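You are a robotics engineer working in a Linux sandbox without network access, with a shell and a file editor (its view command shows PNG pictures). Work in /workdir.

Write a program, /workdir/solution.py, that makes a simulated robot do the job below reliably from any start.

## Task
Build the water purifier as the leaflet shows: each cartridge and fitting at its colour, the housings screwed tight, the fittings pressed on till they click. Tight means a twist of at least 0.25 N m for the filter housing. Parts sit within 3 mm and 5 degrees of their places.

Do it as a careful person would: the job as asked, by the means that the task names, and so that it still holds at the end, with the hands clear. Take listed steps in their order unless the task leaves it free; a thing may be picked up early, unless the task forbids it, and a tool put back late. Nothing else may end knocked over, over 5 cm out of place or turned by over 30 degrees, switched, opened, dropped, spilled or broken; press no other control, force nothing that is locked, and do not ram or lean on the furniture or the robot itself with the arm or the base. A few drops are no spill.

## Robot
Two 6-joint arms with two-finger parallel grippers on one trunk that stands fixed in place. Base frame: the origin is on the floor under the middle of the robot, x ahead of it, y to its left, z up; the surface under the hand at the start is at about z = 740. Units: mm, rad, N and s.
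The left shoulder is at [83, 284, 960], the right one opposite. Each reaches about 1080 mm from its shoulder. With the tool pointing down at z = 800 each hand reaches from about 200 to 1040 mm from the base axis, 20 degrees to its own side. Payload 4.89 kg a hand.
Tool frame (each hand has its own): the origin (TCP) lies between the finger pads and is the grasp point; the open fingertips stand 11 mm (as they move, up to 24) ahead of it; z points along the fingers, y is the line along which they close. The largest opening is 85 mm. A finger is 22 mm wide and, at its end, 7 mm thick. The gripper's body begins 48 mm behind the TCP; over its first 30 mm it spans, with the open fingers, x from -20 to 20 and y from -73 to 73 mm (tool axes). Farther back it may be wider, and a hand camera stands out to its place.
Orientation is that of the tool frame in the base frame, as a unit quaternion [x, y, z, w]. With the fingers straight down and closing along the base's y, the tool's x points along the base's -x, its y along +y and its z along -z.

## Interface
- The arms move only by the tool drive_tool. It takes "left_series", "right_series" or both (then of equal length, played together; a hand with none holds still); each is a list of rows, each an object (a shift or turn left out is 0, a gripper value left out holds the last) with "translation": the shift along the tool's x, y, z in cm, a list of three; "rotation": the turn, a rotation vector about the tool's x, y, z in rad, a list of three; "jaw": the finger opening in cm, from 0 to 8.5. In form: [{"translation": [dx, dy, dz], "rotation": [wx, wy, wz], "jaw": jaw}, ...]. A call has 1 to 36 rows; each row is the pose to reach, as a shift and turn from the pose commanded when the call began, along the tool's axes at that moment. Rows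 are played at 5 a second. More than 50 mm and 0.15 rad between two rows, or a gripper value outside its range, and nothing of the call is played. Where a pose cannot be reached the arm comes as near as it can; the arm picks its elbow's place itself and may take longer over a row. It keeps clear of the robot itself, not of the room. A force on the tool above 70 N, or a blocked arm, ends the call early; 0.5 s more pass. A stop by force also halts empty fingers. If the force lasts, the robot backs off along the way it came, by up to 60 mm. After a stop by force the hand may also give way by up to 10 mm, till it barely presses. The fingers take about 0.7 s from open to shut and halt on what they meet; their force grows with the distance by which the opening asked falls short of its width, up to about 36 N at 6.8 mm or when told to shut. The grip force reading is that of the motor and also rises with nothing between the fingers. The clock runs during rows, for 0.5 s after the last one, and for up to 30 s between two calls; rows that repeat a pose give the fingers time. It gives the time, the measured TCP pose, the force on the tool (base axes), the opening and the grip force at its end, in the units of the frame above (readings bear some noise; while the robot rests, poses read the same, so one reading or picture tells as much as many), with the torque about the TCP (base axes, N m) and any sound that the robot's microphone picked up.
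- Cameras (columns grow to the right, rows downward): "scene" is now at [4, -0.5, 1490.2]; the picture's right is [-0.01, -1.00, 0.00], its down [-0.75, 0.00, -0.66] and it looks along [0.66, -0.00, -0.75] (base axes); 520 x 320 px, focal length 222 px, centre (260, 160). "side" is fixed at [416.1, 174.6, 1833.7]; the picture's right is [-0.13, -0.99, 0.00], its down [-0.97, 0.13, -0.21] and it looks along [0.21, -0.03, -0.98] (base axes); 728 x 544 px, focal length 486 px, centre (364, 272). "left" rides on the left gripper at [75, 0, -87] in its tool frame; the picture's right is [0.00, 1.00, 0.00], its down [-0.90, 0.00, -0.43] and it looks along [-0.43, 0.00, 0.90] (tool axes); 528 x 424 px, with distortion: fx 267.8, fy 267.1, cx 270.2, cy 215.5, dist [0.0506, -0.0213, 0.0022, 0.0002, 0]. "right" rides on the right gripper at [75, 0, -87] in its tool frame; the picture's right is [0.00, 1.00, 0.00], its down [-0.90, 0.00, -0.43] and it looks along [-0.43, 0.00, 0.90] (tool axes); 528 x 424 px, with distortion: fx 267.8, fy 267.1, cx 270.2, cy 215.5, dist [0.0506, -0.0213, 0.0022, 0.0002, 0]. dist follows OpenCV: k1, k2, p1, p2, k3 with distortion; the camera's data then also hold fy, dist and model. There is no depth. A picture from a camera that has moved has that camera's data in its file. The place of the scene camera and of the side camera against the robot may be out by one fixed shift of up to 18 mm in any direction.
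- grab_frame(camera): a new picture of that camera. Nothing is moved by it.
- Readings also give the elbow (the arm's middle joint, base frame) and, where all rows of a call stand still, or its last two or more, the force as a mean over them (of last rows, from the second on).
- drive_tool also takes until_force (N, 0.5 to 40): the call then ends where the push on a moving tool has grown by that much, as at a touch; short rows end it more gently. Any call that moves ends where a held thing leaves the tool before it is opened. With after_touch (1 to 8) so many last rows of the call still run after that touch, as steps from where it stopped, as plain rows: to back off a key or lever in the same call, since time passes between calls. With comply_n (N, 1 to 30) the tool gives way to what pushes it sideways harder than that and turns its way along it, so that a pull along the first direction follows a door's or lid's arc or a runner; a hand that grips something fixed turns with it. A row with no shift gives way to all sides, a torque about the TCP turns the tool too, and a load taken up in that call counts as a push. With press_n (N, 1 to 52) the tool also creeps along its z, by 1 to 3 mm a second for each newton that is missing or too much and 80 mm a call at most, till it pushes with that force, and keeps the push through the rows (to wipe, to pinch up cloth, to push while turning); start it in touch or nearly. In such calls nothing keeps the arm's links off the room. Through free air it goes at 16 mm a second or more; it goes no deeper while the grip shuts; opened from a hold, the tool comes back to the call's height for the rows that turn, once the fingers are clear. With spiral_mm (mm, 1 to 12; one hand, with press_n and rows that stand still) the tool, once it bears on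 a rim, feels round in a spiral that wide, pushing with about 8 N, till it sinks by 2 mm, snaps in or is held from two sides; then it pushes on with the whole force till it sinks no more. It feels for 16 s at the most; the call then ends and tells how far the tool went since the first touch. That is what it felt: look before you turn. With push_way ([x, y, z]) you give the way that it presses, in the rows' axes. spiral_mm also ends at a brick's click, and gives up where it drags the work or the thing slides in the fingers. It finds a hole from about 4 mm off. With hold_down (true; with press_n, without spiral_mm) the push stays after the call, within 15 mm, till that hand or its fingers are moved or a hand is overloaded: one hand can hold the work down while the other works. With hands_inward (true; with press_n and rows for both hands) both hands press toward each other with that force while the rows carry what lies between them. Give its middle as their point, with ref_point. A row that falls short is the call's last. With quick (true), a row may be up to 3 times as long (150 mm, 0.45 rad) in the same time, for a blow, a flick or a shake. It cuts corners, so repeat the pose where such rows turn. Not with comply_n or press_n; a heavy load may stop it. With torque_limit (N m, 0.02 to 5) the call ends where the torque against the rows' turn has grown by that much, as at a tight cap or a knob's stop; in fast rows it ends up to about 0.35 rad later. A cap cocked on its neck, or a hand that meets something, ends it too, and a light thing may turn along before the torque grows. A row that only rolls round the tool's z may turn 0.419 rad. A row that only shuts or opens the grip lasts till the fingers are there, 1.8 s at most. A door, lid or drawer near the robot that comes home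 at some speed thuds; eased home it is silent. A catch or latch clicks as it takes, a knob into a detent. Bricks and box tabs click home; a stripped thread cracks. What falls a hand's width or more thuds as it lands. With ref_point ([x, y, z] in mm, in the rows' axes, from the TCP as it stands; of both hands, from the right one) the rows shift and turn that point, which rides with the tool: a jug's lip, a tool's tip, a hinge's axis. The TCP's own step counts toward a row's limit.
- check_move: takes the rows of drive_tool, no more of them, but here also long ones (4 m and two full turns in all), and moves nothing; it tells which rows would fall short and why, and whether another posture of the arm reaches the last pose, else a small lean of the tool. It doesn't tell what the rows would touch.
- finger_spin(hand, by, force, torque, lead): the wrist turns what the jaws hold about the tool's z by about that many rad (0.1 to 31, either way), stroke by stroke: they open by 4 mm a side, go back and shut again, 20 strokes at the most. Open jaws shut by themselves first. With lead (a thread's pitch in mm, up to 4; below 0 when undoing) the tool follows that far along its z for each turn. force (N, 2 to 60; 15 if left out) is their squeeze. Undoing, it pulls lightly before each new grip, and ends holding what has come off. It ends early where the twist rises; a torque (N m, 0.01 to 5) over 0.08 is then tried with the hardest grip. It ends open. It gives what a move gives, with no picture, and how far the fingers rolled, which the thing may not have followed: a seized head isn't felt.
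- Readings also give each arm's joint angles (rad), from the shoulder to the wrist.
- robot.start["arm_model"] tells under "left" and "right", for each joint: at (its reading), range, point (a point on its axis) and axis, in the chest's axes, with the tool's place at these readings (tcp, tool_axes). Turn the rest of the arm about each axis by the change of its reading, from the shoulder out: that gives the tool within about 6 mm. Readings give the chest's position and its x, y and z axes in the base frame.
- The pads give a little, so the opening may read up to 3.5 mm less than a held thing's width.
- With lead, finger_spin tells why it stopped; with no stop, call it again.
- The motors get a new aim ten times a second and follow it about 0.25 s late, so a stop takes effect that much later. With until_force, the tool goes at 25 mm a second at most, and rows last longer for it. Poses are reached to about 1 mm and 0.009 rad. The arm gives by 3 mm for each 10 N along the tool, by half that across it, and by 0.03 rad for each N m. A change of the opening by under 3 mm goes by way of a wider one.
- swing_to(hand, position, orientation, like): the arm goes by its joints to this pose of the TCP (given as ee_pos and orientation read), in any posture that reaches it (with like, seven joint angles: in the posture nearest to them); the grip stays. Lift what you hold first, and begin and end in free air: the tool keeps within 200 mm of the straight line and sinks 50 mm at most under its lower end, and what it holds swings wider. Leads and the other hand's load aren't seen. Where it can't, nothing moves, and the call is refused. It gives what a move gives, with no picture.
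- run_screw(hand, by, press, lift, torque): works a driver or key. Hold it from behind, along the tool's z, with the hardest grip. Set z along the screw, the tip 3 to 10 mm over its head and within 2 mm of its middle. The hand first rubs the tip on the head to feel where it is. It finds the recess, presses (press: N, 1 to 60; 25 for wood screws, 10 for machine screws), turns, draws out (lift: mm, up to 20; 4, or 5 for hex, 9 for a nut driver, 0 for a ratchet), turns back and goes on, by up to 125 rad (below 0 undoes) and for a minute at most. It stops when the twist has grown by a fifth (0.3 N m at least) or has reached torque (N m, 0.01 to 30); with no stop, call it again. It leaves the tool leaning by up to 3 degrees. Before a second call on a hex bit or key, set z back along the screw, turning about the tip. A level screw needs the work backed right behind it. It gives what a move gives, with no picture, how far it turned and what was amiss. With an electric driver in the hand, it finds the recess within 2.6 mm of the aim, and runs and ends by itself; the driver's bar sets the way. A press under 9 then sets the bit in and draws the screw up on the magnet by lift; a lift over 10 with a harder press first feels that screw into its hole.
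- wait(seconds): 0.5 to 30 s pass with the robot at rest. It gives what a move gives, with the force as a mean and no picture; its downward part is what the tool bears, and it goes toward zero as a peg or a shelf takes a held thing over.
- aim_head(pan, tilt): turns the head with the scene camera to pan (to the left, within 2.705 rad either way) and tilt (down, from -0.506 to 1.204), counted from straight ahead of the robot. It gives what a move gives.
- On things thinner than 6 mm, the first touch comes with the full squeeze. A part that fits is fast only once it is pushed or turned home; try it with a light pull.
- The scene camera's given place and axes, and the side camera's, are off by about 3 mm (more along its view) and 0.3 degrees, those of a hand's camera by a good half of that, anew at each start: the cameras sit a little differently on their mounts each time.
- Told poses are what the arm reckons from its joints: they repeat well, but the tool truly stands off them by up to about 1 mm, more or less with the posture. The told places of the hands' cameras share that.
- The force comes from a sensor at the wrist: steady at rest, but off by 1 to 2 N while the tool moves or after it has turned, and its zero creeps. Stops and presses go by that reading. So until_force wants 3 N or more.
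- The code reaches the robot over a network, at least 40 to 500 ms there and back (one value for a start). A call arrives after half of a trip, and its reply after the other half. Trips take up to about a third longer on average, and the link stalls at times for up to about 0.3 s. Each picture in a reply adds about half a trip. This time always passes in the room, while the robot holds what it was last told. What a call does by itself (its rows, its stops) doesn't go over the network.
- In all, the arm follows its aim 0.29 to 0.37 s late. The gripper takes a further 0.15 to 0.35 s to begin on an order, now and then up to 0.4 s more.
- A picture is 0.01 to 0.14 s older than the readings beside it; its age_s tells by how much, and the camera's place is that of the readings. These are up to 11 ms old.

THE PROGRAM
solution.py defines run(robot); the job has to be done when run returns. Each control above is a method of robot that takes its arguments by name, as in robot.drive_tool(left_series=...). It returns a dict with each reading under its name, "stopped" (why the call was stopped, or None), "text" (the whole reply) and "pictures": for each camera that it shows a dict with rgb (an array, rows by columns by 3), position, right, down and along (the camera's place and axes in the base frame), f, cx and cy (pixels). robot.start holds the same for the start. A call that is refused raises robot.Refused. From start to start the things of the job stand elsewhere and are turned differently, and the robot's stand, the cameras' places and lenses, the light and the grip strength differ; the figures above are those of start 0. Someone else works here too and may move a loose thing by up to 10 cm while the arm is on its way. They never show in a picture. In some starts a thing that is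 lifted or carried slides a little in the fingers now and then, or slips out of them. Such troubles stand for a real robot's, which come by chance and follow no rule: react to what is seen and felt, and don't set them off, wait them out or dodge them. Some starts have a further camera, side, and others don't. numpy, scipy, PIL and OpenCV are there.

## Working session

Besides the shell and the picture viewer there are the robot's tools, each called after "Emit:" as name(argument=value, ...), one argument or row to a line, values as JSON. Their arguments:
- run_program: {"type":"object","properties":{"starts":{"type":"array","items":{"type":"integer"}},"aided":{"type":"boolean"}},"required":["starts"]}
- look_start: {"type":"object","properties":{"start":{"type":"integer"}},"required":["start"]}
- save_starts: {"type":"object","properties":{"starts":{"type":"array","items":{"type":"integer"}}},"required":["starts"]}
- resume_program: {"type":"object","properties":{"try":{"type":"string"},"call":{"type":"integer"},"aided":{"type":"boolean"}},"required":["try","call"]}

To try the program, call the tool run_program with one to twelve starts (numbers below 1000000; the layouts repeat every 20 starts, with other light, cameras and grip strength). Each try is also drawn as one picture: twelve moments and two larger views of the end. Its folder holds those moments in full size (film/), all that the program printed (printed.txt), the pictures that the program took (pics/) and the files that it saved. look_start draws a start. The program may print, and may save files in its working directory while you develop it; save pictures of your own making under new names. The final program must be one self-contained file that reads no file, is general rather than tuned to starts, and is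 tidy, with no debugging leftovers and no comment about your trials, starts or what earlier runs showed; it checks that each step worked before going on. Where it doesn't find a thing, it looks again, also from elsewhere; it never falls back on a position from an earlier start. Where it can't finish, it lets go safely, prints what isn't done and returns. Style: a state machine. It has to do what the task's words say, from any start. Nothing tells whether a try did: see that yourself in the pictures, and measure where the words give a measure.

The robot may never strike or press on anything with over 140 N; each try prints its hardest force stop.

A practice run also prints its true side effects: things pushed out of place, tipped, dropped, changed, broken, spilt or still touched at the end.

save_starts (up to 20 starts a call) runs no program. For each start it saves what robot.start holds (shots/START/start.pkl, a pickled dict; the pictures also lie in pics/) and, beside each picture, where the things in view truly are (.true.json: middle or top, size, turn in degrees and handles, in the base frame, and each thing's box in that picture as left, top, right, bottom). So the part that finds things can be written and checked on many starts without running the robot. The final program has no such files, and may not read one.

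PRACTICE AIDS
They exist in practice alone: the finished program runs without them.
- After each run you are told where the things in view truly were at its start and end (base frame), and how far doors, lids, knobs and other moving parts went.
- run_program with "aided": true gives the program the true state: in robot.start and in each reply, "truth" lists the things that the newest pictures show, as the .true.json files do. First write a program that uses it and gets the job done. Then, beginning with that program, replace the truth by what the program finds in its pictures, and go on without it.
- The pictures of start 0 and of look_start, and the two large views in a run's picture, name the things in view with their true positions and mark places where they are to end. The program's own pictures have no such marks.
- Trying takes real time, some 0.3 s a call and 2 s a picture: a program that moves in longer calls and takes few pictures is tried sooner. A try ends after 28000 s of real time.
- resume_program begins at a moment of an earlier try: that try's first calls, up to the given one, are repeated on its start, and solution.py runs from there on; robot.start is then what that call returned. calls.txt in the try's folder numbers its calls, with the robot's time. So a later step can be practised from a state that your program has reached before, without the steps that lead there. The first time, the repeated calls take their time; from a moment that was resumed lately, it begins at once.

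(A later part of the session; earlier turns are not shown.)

Emit:
run_program(
  starts=[300,301,302,303,304,305,306,307,308,309],
)

```text
start 300: the program ran to its end; ended at 890 s after 398 calls; force stops 0; side effects: none; picture: runs/045_start300/film.png
truly, at the start (base frame, mm): purifier base middle [670.0, 44.0, 768.0], turned -96.0 degrees; sealing ring middle [583.0, 430.0, 754.0], turned -90.0 degrees; sediment cartridge middle [678.0, -341.0, 789.0], turned -142.0 degrees; top bung middle [492.0, 265.0, 750.0], turned -3.0 degrees; sealing ring middle [583.0, 340.0, 754.0], turned -90.0 degrees; carbon cartridge middle [702.0, -194.0, 789.0], turned -66.0 degrees; top bung middle [528.0, 37.0, 750.0], turned -106.0 degrees; sealing ring middle [583.0, 250.0, 754.0], turned -90.0 degrees; membrane cartridge middle [810.0, -284.0, 789.0], turned 77.0 degrees; top bung middle [821.0, 55.0, 750.0], turned 159.0 degrees; filter housing middle [746.0, 429.0, 801.0], turned 162.0 degrees; filter housing middle [894.0, 392.0, 797.0], turned -177.0 degrees; filter housing middle [763.0, 315.0, 801.0], turned 135.0 degrees; inlet elbow middle [568.0, -206.0, 760.0], turned -131.0 degrees; pressure gauge middle [940.0, -232.0, 754.0], turned 48.0 degrees; tap knob middle [552.0, -56.0, 753.0], turned 41.0 degrees
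truly, at the end (base frame, mm): purifier base middle [669.0, 44.0, 768.0], turned -96.0 degrees; sealing ring middle [698.0, 40.0, 773.0], turned -127.0 degrees; sediment cartridge middle [707.0, 124.0, 829.0], turned -104.0 degrees; top bung middle [698.0, 41.0, 874.0], turned -25.0 degrees; sealing ring middle [707.0, 124.0, 773.0], turned -112.0 degrees; carbon cartridge middle [698.0, 41.0, 829.0], turned -42.0 degrees; top bung middle [707.0, 124.0, 874.0], turned -113.0 degrees; sealing ring middle [689.0, -43.0, 773.0], turned -113.0 degrees; membrane cartridge middle [689.0, -43.0, 829.0], turned 98.0 degrees; top bung middle [689.0, -43.0, 874.0], turned 152.0 degrees; filter housing middle [698.0, 40.0, 832.0], turned 116.0 degrees; filter housing middle [1255.0, 644.0, 769.0], turned 18.0 degrees; filter housing middle [708.0, 124.0, 832.0], turned 104.0 degrees; inlet elbow middle [568.0, -206.0, 760.0], turned -131.0 degrees; pressure gauge middle [940.0, -232.0, 754.0], turned 48.0 degrees; tap knob middle [552.0, -56.0, 753.0], turned 41.0 degrees
done: sealing ring
done: sealing ring
done: sealing ring
done: sediment cartridge
done: carbon cartridge
done: membrane cartridge
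done: top bung
done: top bung
done: top bung
carry: stopped in row 8 (left hand): the held thing left the tool; the commanded pose is now the measured one
the housing bears 0.81 N m
done: filter housing
the housing bears 0.86 N m
done: filter housing
not done: filter housing
not done: tap knob
not done: pressure gauge
not done: spout
not done: inlet elbow

start 301: the program ran to its end; ended at 820 s after 409 calls; force stops 0; side effects: none; picture: runs/045_start301/film.png
truly, at the start (base frame, mm): purifier base middle [633.0, 41.0, 768.0], turned -100.0 degrees; sealing ring middle [533.0, 430.0, 754.0], turned -90.0 degrees; sediment cartridge middle [708.0, -460.0, 785.0], turned 165.0 degrees; top bung middle [737.0, 211.0, 754.0], turned 31.0 degrees; sealing ring middle [533.0, 340.0, 754.0], turned -90.0 degrees; carbon cartridge middle [692.0, -182.0, 789.0], turned 29.0 degrees; top bung middle [483.0, 154.0, 750.0], turned -90.0 degrees; sealing ring middle [533.0, 250.0, 754.0], turned -90.0 degrees; membrane cartridge middle [766.0, -262.0, 789.0], turned -56.0 degrees; top bung middle [632.0, 569.0, 750.0], turned 48.0 degrees; filter housing middle [867.0, 474.0, 797.0], turned -161.0 degrees; filter housing middle [696.0, 393.0, 801.0], turned 38.0 degrees; filter housing middle [752.0, 287.0, 801.0], turned 33.0 degrees; inlet elbow middle [470.0, -258.0, 756.0], turned 154.0 degrees; pressure gauge middle [590.0, -227.0, 758.0], turned -118.0 degrees; tap knob middle [487.0, -53.0, 753.0], turned -145.0 degrees
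truly, at the end (base frame, mm): purifier base middle [632.0, 42.0, 768.0], turned -100.0 degrees; sealing ring middle [661.0, 37.0, 773.0], turned -130.0 degrees; sediment cartridge middle [676.0, 120.0, 829.0], turned -152.0 degrees; top bung middle [647.0, -46.0, 874.0], turned 6.0 degrees; sealing ring middle [675.0, 120.0, 773.0], turned -114.0 degrees; carbon cartridge middle [661.0, 36.0, 829.0], turned 49.0 degrees; top bung middle [677.0, 120.0, 874.0], turned -99.0 degrees; sealing ring middle [647.0, -47.0, 773.0], turned -115.0 degrees; membrane cartridge middle [647.0, -46.0, 829.0], turned -39.0 degrees; top bung middle [661.0, 35.0, 874.0], turned -6.0 degrees; filter housing middle [661.0, 36.0, 832.0], turned 166.0 degrees; filter housing middle [676.0, 119.0, 832.0], turned 7.0 degrees; filter housing middle [647.0, -46.0, 832.0], turned 16.0 degrees; inlet elbow middle [610.0, 152.0, 789.0], turned -101.0 degrees; pressure gauge middle [598.0, 82.0, 787.0], turned -98.0 degrees; tap knob middle [586.0, 15.0, 786.0], turned 130.0 degrees
done: sealing ring
done: sealing ring
done: sealing ring
done: sediment cartridge
done: carbon cartridge
done: membrane cartridge
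done: top bung
done: top bung
done: top bung
the housing bears 0.50 N m
done: filter housing
the housing bears 0.58 N m
done: filter housing
the housing bears 0.59 N m
done: filter housing
done: tap knob
done: pressure gauge
done: spout
the inlet elbow has popped off
done: inlet elbow

start 302: the program ran to its end; ended at 835 s after 386 calls; force stops 0; side effects: none; picture: runs/045_start302/film.png
truly, at the start (base frame, mm): purifier base middle [763.0, -160.0, 768.0], turned -90.0 degrees; sealing ring middle [633.0, 230.0, 754.0], turned -90.0 degrees; sediment cartridge middle [818.0, -533.0, 789.0], turned 89.0 degrees; top bung middle [587.0, 316.0, 750.0], turned 65.0 degrees; sealing ring middle [633.0, 140.0, 754.0], turned -90.0 degrees; carbon cartridge middle [766.0, -372.0, 789.0], turned -164.0 degrees; top bung middle [899.0, -22.0, 750.0], turned 171.0 degrees; sealing ring middle [633.0, 50.0, 754.0], turned -90.0 degrees; membrane cartridge middle [1008.0, -433.0, 785.0], turned 122.0 degrees; top bung middle [666.0, -217.0, 750.0], turned 124.0 degrees; filter housing middle [775.0, 312.0, 797.0], turned 27.0 degrees; filter housing middle [809.0, 151.0, 801.0], turned 15.0 degrees; filter housing middle [795.0, 41.0, 801.0], turned -53.0 degrees; inlet elbow middle [645.0, -421.0, 760.0], turned 149.0 degrees; pressure gauge middle [582.0, -136.0, 754.0], turned -59.0 degrees; tap knob middle [562.0, -360.0, 753.0], turned 51.0 degrees
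truly, at the end (base frame, mm): purifier base middle [761.0, -160.0, 768.0], turned -90.0 degrees; sealing ring middle [790.0, -244.0, 773.0], turned -120.0 degrees; sediment cartridge middle [792.0, -76.0, 829.0], turned 119.0 degrees; top bung middle [792.0, -160.0, 874.0], turned 35.0 degrees; sealing ring middle [792.0, -77.0, 773.0], turned -105.0 degrees; carbon cartridge middle [791.0, -160.0, 829.0], turned -149.0 degrees; top bung middle [791.0, -244.0, 874.0], turned 155.0 degrees; sealing ring middle [791.0, -160.0, 773.0], turned -105.0 degrees; membrane cartridge middle [791.0, -244.0, 829.0], turned 137.0 degrees; top bung middle [792.0, -75.0, 874.0], turned 139.0 degrees; filter housing middle [790.0, -244.0, 832.0], turned 5.0 degrees; filter housing middle [791.0, -160.0, 832.0], turned 7.0 degrees; filter housing middle [792.0, -76.0, 832.0], turned -76.0 degrees; inlet elbow middle [722.0, -55.0, 789.0], turned -90.0 degrees; pressure gauge middle [721.0, -126.0, 787.0], turned -90.0 degrees; tap knob middle [721.0, -194.0, 786.0], turned 37.0 degrees
done: sealing ring
done: sealing ring
done: sealing ring
done: sediment cartridge
done: carbon cartridge
done: membrane cartridge
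done: top bung
done: top bung
done: top bung
the housing bears 0.57 N m
done: filter housing
the housing bears 0.92 N m
done: filter housing
the housing bears 0.69 N m
done: filter housing
done: tap knob
done: pressure gauge
done: spout
the inlet elbow has popped off
done: inlet elbow

start 303: the program ran to its end; ended at 920 s after 438 calls; force stops 0; side effects: none; picture: runs/045_start303/film.png
truly, at the start (base frame, mm): purifier base middle [738.0, -106.0, 768.0], turned -87.0 degrees; sealing ring middle [586.0, 277.0, 754.0], turned -89.0 degrees; sediment cartridge middle [909.0, -483.0, 785.0], turned 38.0 degrees; top bung middle [486.0, 57.0, 750.0], turned -30.0 degrees; sealing ring middle [588.0, 187.0, 754.0], turned -89.0 degrees; carbon cartridge middle [786.0, -349.0, 789.0], turned -127.0 degrees; top bung middle [676.0, 303.0, 754.0], turned -167.0 degrees; sealing ring middle [589.0, 97.0, 754.0], turned -89.0 degrees; membrane cartridge middle [755.0, -487.0, 789.0], turned 32.0 degrees; top bung middle [511.0, 229.0, 750.0], turned 27.0 degrees; filter housing middle [794.0, 300.0, 801.0], turned 40.0 degrees; filter housing middle [670.0, 147.0, 801.0], turned 115.0 degrees; filter housing middle [785.0, 84.0, 801.0], turned -22.0 degrees; inlet elbow middle [531.0, -453.0, 760.0], turned 48.0 degrees; pressure gauge middle [606.0, -21.0, 754.0], turned -179.0 degrees; tap knob middle [594.0, -209.0, 753.0], turned 86.0 degrees
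truly, at the end (base frame, mm): purifier base middle [737.0, -107.0, 768.0], turned -88.0 degrees; sealing ring middle [770.0, -189.0, 773.0], turned -142.0 degrees; sediment cartridge middle [764.0, -21.0, 829.0], turned 70.0 degrees; top bung middle [764.0, -21.0, 874.0], turned -42.0 degrees; sealing ring middle [764.0, -21.0, 773.0], turned -102.0 degrees; carbon cartridge middle [767.0, -105.0, 829.0], turned -110.0 degrees; top bung middle [767.0, -104.0, 874.0], turned 165.0 degrees; sealing ring middle [767.0, -105.0, 773.0], turned -117.0 degrees; membrane cartridge middle [770.0, -189.0, 829.0], turned 49.0 degrees; top bung middle [771.0, -189.0, 874.0], turned -16.0 degrees; filter housing middle [770.0, -189.0, 832.0], turned 6.0 degrees; filter housing middle [764.0, -21.0, 832.0], turned 95.0 degrees; filter housing middle [767.0, -105.0, 832.0], turned -28.0 degrees; inlet elbow middle [693.0, -3.0, 789.0], turned -89.0 degrees; pressure gauge middle [696.0, -74.0, 787.0], turned -87.0 degrees; tap knob middle [698.0, -142.0, 786.0], turned 88.0 degrees
done: sealing ring
done: sealing ring
done: sealing ring
done: sediment cartridge
done: carbon cartridge
done: membrane cartridge
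done: top bung
done: top bung
done: top bung
the housing bears 0.52 N m
done: filter housing
the housing bears 0.67 N m
done: filter housing
the housing bears 0.51 N m
done: filter housing
done: tap knob
done: pressure gauge
done: spout
done: inlet elbow

start 304: the program ran to its end; ended at 891 s after 384 calls; force stops 0; side effects: none; picture: runs/045_start304/film.png
truly, at the start (base frame, mm): purifier base middle [540.0, 65.0, 768.0], turned -20.0 degrees; sealing ring middle [433.0, 430.0, 754.0], turned -90.0 degrees; sediment cartridge middle [535.0, -327.0, 789.0], turned -115.0 degrees; top bung middle [347.0, 178.0, 750.0], turned -44.0 degrees; sealing ring middle [433.0, 340.0, 754.0], turned -90.0 degrees; carbon cartridge middle [561.0, -139.0, 789.0], turned -56.0 degrees; top bung middle [524.0, 522.0, 750.0], turned 155.0 degrees; sealing ring middle [433.0, 250.0, 754.0], turned -90.0 degrees; membrane cartridge middle [795.0, -264.0, 785.0], turned -42.0 degrees; top bung middle [560.0, 462.0, 754.0], turned 141.0 degrees; filter housing middle [754.0, 405.0, 797.0], turned -177.0 degrees; filter housing middle [530.0, 387.0, 801.0], turned -10.0 degrees; filter housing middle [524.0, 297.0, 801.0], turned -163.0 degrees; inlet elbow middle [401.0, -267.0, 760.0], turned 108.0 degrees; pressure gauge middle [396.0, -453.0, 754.0], turned -55.0 degrees; tap knob middle [363.0, 126.0, 753.0], turned 8.0 degrees
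truly, at the end (base frame, mm): purifier base middle [540.0, 65.0, 768.0], turned -20.0 degrees; sealing ring middle [550.0, 94.0, 773.0], turned -140.0 degrees; sediment cartridge middle [471.0, 122.0, 829.0], turned -67.0 degrees; top bung middle [471.0, 122.0, 874.0], turned -49.0 degrees; sealing ring middle [471.0, 121.0, 773.0], turned -125.0 degrees; carbon cartridge middle [550.0, 93.0, 829.0], turned -30.0 degrees; top bung middle [549.0, 93.0, 874.0], turned 105.0 degrees; sealing ring middle [629.0, 64.0, 773.0], turned -111.0 degrees; membrane cartridge middle [629.0, 65.0, 829.0], turned -16.0 degrees; top bung middle [630.0, 65.0, 874.0], turned 107.0 degrees; filter housing middle [629.0, 64.0, 832.0], turned 139.0 degrees; filter housing middle [550.0, 93.0, 832.0], turned -52.0 degrees; filter housing middle [471.0, 122.0, 832.0], turned 170.0 degrees; inlet elbow middle [428.0, 63.0, 789.0], turned -20.0 degrees; pressure gauge middle [494.0, 39.0, 787.0], turned -19.0 degrees; tap knob middle [558.0, 16.0, 786.0], turned 19.0 degrees
done: sealing ring
done: sealing ring
done: sealing ring
done: sediment cartridge
done: carbon cartridge
done: membrane cartridge
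done: top bung
done: top bung
done: top bung
the housing bears 0.51 N m
done: filter housing
the housing bears 0.57 N m
done: filter housing
the housing bears 0.75 N m
done: filter housing
done: tap knob
done: pressure gauge
done: spout
done: inlet elbow

start 305: the program ran to its end; ended at 807 s after 428 calls; force stops 0; side effects: none; picture: runs/045_start305/film.png
truly, at the start (base frame, mm): purifier base middle [566.0, -45.0, 768.0], turned 0.0 degrees; sealing ring middle [483.0, 380.0, 754.0], turned -90.0 degrees; sediment cartridge middle [536.0, -408.0, 789.0], turned -101.0 degrees; top bung middle [401.0, 239.0, 750.0], turned -29.0 degrees; sealing ring middle [483.0, 290.0, 754.0], turned -90.0 degrees; carbon cartridge middle [568.0, -231.0, 789.0], turned -108.0 degrees; top bung middle [398.0, 313.0, 750.0], turned -145.0 degrees; sealing ring middle [483.0, 200.0, 754.0], turned -90.0 degrees; membrane cartridge middle [644.0, -277.0, 789.0], turned 51.0 degrees; top bung middle [569.0, 88.0, 750.0], turned 107.0 degrees; filter housing middle [791.0, 371.0, 797.0], turned -148.0 degrees; filter housing middle [662.0, 318.0, 801.0], turned 144.0 degrees; filter housing middle [659.0, 193.0, 801.0], turned -34.0 degrees; inlet elbow middle [677.0, -211.0, 760.0], turned 47.0 degrees; pressure gauge middle [759.0, -413.0, 755.0], turned -85.0 degrees; tap knob middle [421.0, -328.0, 757.0], turned -57.0 degrees
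truly, at the end (base frame, mm): purifier base middle [566.0, -43.0, 768.0], turned 0.0 degrees; sealing ring middle [565.0, -14.0, 773.0], turned -135.0 degrees; sediment cartridge middle [482.0, -13.0, 829.0], turned -60.0 degrees; top bung middle [650.0, -13.0, 874.0], turned -60.0 degrees; sealing ring middle [481.0, -14.0, 773.0], turned -120.0 degrees; carbon cartridge middle [566.0, -13.0, 829.0], turned -93.0 degrees; top bung middle [567.0, -13.0, 874.0], turned -175.0 degrees; sealing ring middle [650.0, -13.0, 773.0], turned -111.0 degrees; membrane cartridge middle [650.0, -13.0, 829.0], turned 81.0 degrees; top bung middle [482.0, -13.0, 874.0], turned 107.0 degrees; filter housing middle [650.0, -13.0, 832.0], turned 174.0 degrees; filter housing middle [566.0, -13.0, 832.0], turned 107.0 degrees; filter housing middle [482.0, -14.0, 832.0], turned -47.0 degrees; inlet elbow middle [677.0, -211.0, 760.0], turned 47.0 degrees; pressure gauge middle [532.0, -83.0, 787.0], turned 0.0 degrees; tap knob middle [600.0, -83.0, 786.0], turned -72.0 degrees
done: sealing ring
done: sealing ring
done: sealing ring
done: sediment cartridge
done: carbon cartridge
done: membrane cartridge
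done: top bung
done: top bung
done: top bung
the housing bears 0.69 N m
done: filter housing
the housing bears 0.55 N m
done: filter housing
the housing bears 0.91 N m
done: filter housing
done: tap knob
done: pressure gauge
carry: stopped in row 1 (left hand): the held thing left the tool; the commanded pose is now the measured one
grasp: the fingers did not get the spout
recover: the arm fell short of its aim
recover: the arm fell short of its aim
recover: the arm fell short of its aim
recover: the arm fell short of its aim
recover: the arm fell short of its aim
recover: the arm fell short of its aim
recover: the arm fell short of its aim
recover: the arm fell short of its aim
recover: the arm fell short of its aim
recover: the arm fell short of its aim
recover: the arm fell short of its aim
recover: the arm fell short of its aim
recover: the arm fell short of its aim
not done: spout
not done: inlet elbow

start 306: the program ran to its end; ended at 879 s after 412 calls; force stops 0; side effects: none; picture: runs/045_start306/film.png
truly, at the start (base frame, mm): purifier base middle [716.0, -128.0, 768.0], turned -2.0 degrees; sealing ring middle [618.0, 253.0, 754.0], turned -92.0 degrees; sediment cartridge middle [772.0, -644.0, 785.0], turned -120.0 degrees; top bung middle [670.0, 186.0, 754.0], turned 174.0 degrees; sealing ring middle [614.0, 163.0, 754.0], turned -92.0 degrees; carbon cartridge middle [807.0, -328.0, 789.0], turned -170.0 degrees; top bung middle [822.0, 96.0, 754.0], turned 105.0 degrees; sealing ring middle [610.0, 73.0, 754.0], turned -92.0 degrees; membrane cartridge middle [926.0, -399.0, 785.0], turned 31.0 degrees; top bung middle [736.0, 289.0, 754.0], turned 174.0 degrees; filter housing middle [745.0, 377.0, 797.0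], turned -148.0 degrees; filter housing middle [749.0, 166.0, 801.0], turned 128.0 degrees; filter housing middle [1019.0, 173.0, 797.0], turned -95.0 degrees; inlet elbow middle [683.0, -611.0, 756.0], turned 155.0 degrees; pressure gauge middle [562.0, -493.0, 754.0], turned 41.0 degrees; tap knob middle [548.0, -437.0, 753.0], turned 30.0 degrees
truly, at the end (base frame, mm): purifier base middle [716.0, -129.0, 768.0], turned -2.0 degrees; sealing ring middle [717.0, -99.0, 773.0], turned -126.0 degrees; sediment cartridge middle [633.0, -96.0, 829.0], turned -76.0 degrees; top bung middle [633.0, -96.0, 874.0], turned 156.0 degrees; sealing ring middle [634.0, -96.0, 773.0], turned -110.0 degrees; carbon cartridge middle [717.0, -99.0, 829.0], turned -157.0 degrees; top bung middle [718.0, -99.0, 874.0], turned 87.0 degrees; sealing ring middle [801.0, -103.0, 773.0], turned -110.0 degrees; membrane cartridge middle [801.0, -103.0, 829.0], turned 59.0 degrees; top bung middle [801.0, -103.0, 874.0], turned 141.0 degrees; filter housing middle [633.0, -95.0, 832.0], turned 159.0 degrees; filter housing middle [717.0, -99.0, 832.0], turned 104.0 degrees; filter housing middle [801.0, -102.0, 832.0], turned -119.0 degrees; inlet elbow middle [610.0, -165.0, 789.0], turned -2.0 degrees; pressure gauge middle [680.0, -167.0, 787.0], turned -2.0 degrees; tap knob middle [748.0, -170.0, 786.0], turned 118.0 degrees
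done: sealing ring
done: sealing ring
done: sealing ring
done: sediment cartridge
done: carbon cartridge
done: membrane cartridge
done: top bung
done: top bung
done: top bung
the housing bears 0.53 N m
done: filter housing
the housing bears 0.61 N m
done: filter housing
the housing bears 0.64 N m
done: filter housing
done: tap knob
done: pressure gauge
done: spout
carry: stopped in row 1 (right hand): the held thing left the tool; the commanded pose is now the measured one
done: inlet elbow

start 307: the program ran to its end; ended at 849 s after 394 calls; force stops 0; side effects: none; picture: runs/045_start307/film.png
truly, at the start (base frame, mm): purifier base middle [588.0, -110.0, 768.0], turned 116.0 degrees; sealing ring middle [483.0, 280.0, 754.0], turned -90.0 degrees; sediment cartridge middle [650.0, -465.0, 789.0], turned -178.0 degrees; top bung middle [506.0, 375.0, 750.0], turned 60.0 degrees; sealing ring middle [483.0, 190.0, 754.0], turned -90.0 degrees; carbon cartridge middle [677.0, -368.0, 789.0], turned 92.0 degrees; top bung middle [399.0, 188.0, 752.0], turned -86.0 degrees; sealing ring middle [483.0, 100.0, 754.0], turned -90.0 degrees; membrane cartridge middle [709.0, -439.0, 789.0], turned -65.0 degrees; top bung middle [548.0, 65.0, 754.0], turned 38.0 degrees; filter housing middle [664.0, 230.0, 801.0], turned 88.0 degrees; filter housing middle [855.0, 137.0, 797.0], turned -33.0 degrees; filter housing middle [675.0, 86.0, 801.0], turned -176.0 degrees; inlet elbow middle [528.0, -583.0, 756.0], turned -137.0 degrees; pressure gauge middle [435.0, -433.0, 758.0], turned -114.0 degrees; tap knob middle [672.0, -606.0, 753.0], turned -101.0 degrees
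truly, at the end (base frame, mm): purifier base middle [584.0, -109.0, 768.0], turned 114.0 degrees; sealing ring middle [557.0, -121.0, 773.0], turned -126.0 degrees; sediment cartridge middle [592.0, -197.0, 829.0], turned -154.0 degrees; top bung middle [593.0, -197.0, 874.0], turned 9.0 degrees; sealing ring middle [591.0, -198.0, 773.0], turned -125.0 degrees; carbon cartridge middle [557.0, -122.0, 829.0], turned 117.0 degrees; top bung middle [523.0, -45.0, 874.0], turned -49.0 degrees; sealing ring middle [522.0, -45.0, 773.0], turned -97.0 degrees; membrane cartridge middle [523.0, -45.0, 829.0], turned -23.0 degrees; top bung middle [557.0, -122.0, 874.0], turned 42.0 degrees; filter housing middle [591.0, -198.0, 832.0], turned 44.0 degrees; filter housing middle [522.0, -44.0, 832.0], turned -74.0 degrees; filter housing middle [557.0, -121.0, 832.0], turned 155.0 degrees; inlet elbow middle [664.0, -188.0, 789.0], turned 114.0 degrees; pressure gauge middle [635.0, -123.0, 787.0], turned 115.0 degrees; tap knob middle [607.0, -61.0, 786.0], turned 59.0 degrees
done: sealing ring
done: sealing ring
done: sealing ring
done: sediment cartridge
done: carbon cartridge
done: membrane cartridge
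done: top bung
done: top bung
done: top bung
the housing bears 0.40 N m
done: filter housing
the housing bears 0.46 N m
done: filter housing
the housing bears 0.58 N m
done: filter housing
done: tap knob
done: pressure gauge
done: spout
done: inlet elbow

start 308: the program ran to its end; ended at 875 s after 414 calls; force stops 0; side effects: none; picture: runs/045_start308/film.png
truly, at the start (base frame, mm): purifier base middle [736.0, -176.0, 768.0], turned -17.0 degrees; sealing ring middle [633.0, 230.0, 754.0], turned -90.0 degrees; sediment cartridge middle [902.0, -664.0, 785.0], turned 88.0 degrees; top bung middle [550.0, 73.0, 750.0], turned 130.0 degrees; sealing ring middle [633.0, 140.0, 754.0], turned -90.0 degrees; carbon cartridge middle [755.0, -438.0, 789.0], turned 27.0 degrees; top bung middle [641.0, 337.0, 750.0], turned -121.0 degrees; sealing ring middle [633.0, 50.0, 754.0], turned -90.0 degrees; membrane cartridge middle [984.0, -476.0, 785.0], turned 153.0 degrees; top bung middle [740.0, 326.0, 750.0], turned -133.0 degrees; filter housing middle [1005.0, 211.0, 797.0], turned 148.0 degrees; filter housing middle [806.0, 183.0, 801.0], turned 85.0 degrees; filter housing middle [774.0, 41.0, 801.0], turned -76.0 degrees; inlet elbow middle [552.0, -246.0, 756.0], turned -55.0 degrees; pressure gauge middle [776.0, -339.0, 758.0], turned -132.0 degrees; tap knob middle [696.0, -580.0, 757.0], turned -120.0 degrees
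truly, at the end (base frame, mm): purifier base middle [733.0, -176.0, 768.0], turned -17.0 degrees; sealing ring middle [821.0, -172.0, 773.0], turned -122.0 degrees; sediment cartridge middle [661.0, -123.0, 829.0], turned 132.0 degrees; top bung middle [662.0, -123.0, 874.0], turned 113.0 degrees; sealing ring middle [661.0, -123.0, 773.0], turned -107.0 degrees; carbon cartridge middle [742.0, -148.0, 829.0], turned 55.0 degrees; top bung middle [742.0, -148.0, 874.0], turned -154.0 degrees; sealing ring middle [741.0, -148.0, 773.0], turned -110.0 degrees; membrane cartridge middle [822.0, -171.0, 829.0], turned 166.0 degrees; top bung middle [822.0, -171.0, 874.0], turned 165.0 degrees; filter housing middle [822.0, -172.0, 832.0], turned 108.0 degrees; filter housing middle [741.0, -148.0, 832.0], turned 61.0 degrees; filter housing middle [661.0, -124.0, 832.0], turned -99.0 degrees; inlet elbow middle [621.0, -185.0, 789.0], turned -19.0 degrees; pressure gauge middle [688.0, -205.0, 787.0], turned -16.0 degrees; tap knob middle [754.0, -225.0, 786.0], turned -153.0 degrees
done: sealing ring
done: sealing ring
done: sealing ring
done: sediment cartridge
done: carbon cartridge
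done: membrane cartridge
done: top bung
done: top bung
done: top bung
the housing bears 0.46 N m
done: filter housing
the housing bears 0.64 N m
done: filter housing
the housing bears 0.64 N m
done: filter housing
done: tap knob
done: pressure gauge
done: spout
done: inlet elbow

start 309: the program ran to its end; ended at 833 s after 411 calls; force stops 0; side effects: none; picture: runs/045_start309/film.png
truly, at the start (base frame, mm): purifier base middle [629.0, -3.0, 768.0], turned 175.0 degrees; sealing ring middle [563.0, 357.0, 754.0], turned -87.0 degrees; sediment cartridge middle [934.0, -499.0, 785.0], turned -89.0 degrees; top bung middle [866.0, 354.0, 750.0], turned -111.0 degrees; sealing ring middle [568.0, 267.0, 754.0], turned -87.0 degrees; carbon cartridge middle [760.0, -223.0, 789.0], turned 172.0 degrees; top bung middle [671.0, 519.0, 750.0], turned -107.0 degrees; sealing ring middle [572.0, 177.0, 754.0], turned -87.0 degrees; membrane cartridge middle [737.0, -383.0, 789.0], turned -4.0 degrees; top bung middle [674.0, 145.0, 754.0], turned 139.0 degrees; filter housing middle [713.0, 378.0, 801.0], turned 144.0 degrees; filter housing middle [720.0, 276.0, 801.0], turned 145.0 degrees; filter housing middle [791.0, 178.0, 801.0], turned 28.0 degrees; inlet elbow middle [587.0, -211.0, 760.0], turned -63.0 degrees; pressure gauge middle [508.0, -395.0, 754.0], turned 104.0 degrees; tap knob middle [607.0, -110.0, 753.0], turned 91.0 degrees
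truly, at the end (base frame, mm): purifier base middle [629.0, -4.0, 768.0], turned 175.0 degrees; sealing ring middle [626.0, -34.0, 773.0], turned -121.0 degrees; sediment cartridge middle [711.0, -40.0, 829.0], turned -49.0 degrees; top bung middle [627.0, -35.0, 874.0], turned -146.0 degrees; sealing ring middle [710.0, -40.0, 773.0], turned -107.0 degrees; carbon cartridge middle [627.0, -34.0, 829.0], turned -167.0 degrees; top bung middle [710.0, -40.0, 874.0], turned -156.0 degrees; sealing ring middle [542.0, -27.0, 773.0], turned -107.0 degrees; membrane cartridge middle [543.0, -28.0, 829.0], turned 37.0 degrees; top bung middle [542.0, -28.0, 874.0], turned 124.0 degrees; filter housing middle [626.0, -34.0, 832.0], turned 103.0 degrees; filter housing middle [710.0, -40.0, 832.0], turned 118.0 degrees; filter housing middle [543.0, -27.0, 832.0], turned 3.0 degrees; inlet elbow middle [736.0, 28.0, 789.0], turned 174.0 degrees; pressure gauge middle [666.0, 33.0, 787.0], turned 176.0 degrees; tap knob middle [598.0, 39.0, 786.0], turned -18.0 degrees
done: sealing ring
done: sealing ring
done: sealing ring
done: sediment cartridge
lift: stopped in row 4 (right hand): the held thing left the tool; the commanded pose is now the measured one
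done: carbon cartridge
done: membrane cartridge
done: top bung
done: top bung
done: top bung
the housing bears 0.65 N m
done: filter housing
carry: stopped in row 7 (left hand): the held thing left the tool; the commanded pose is now the measured one
the housing bears 0.46 N m
done: filter housing
the housing bears 0.54 N m
done: filter housing
done: tap knob
done: pressure gauge
done: spout
done: inlet elbow
```

```bash
cd /workdir; ls; wc -l src/*.py; ls -d */ | head -50
```

```text
dev
mk.sh
pics
runs
shots
solution.py
src
start0
    80 src/00_head.py
   167 src/10_shapes.py
    51 src/12_colours.py
   247 src/15_parts.py
    42 src/20_grip.py
    85 src/22_arm.py
   208 src/30_view.py
   378 src/35_find.py
   136 src/40_hand.py
   298 src/50_plan.py
   507 src/70_job.py
  2199 total
dev/
pics/
runs/
shots/
src/
start0/
```

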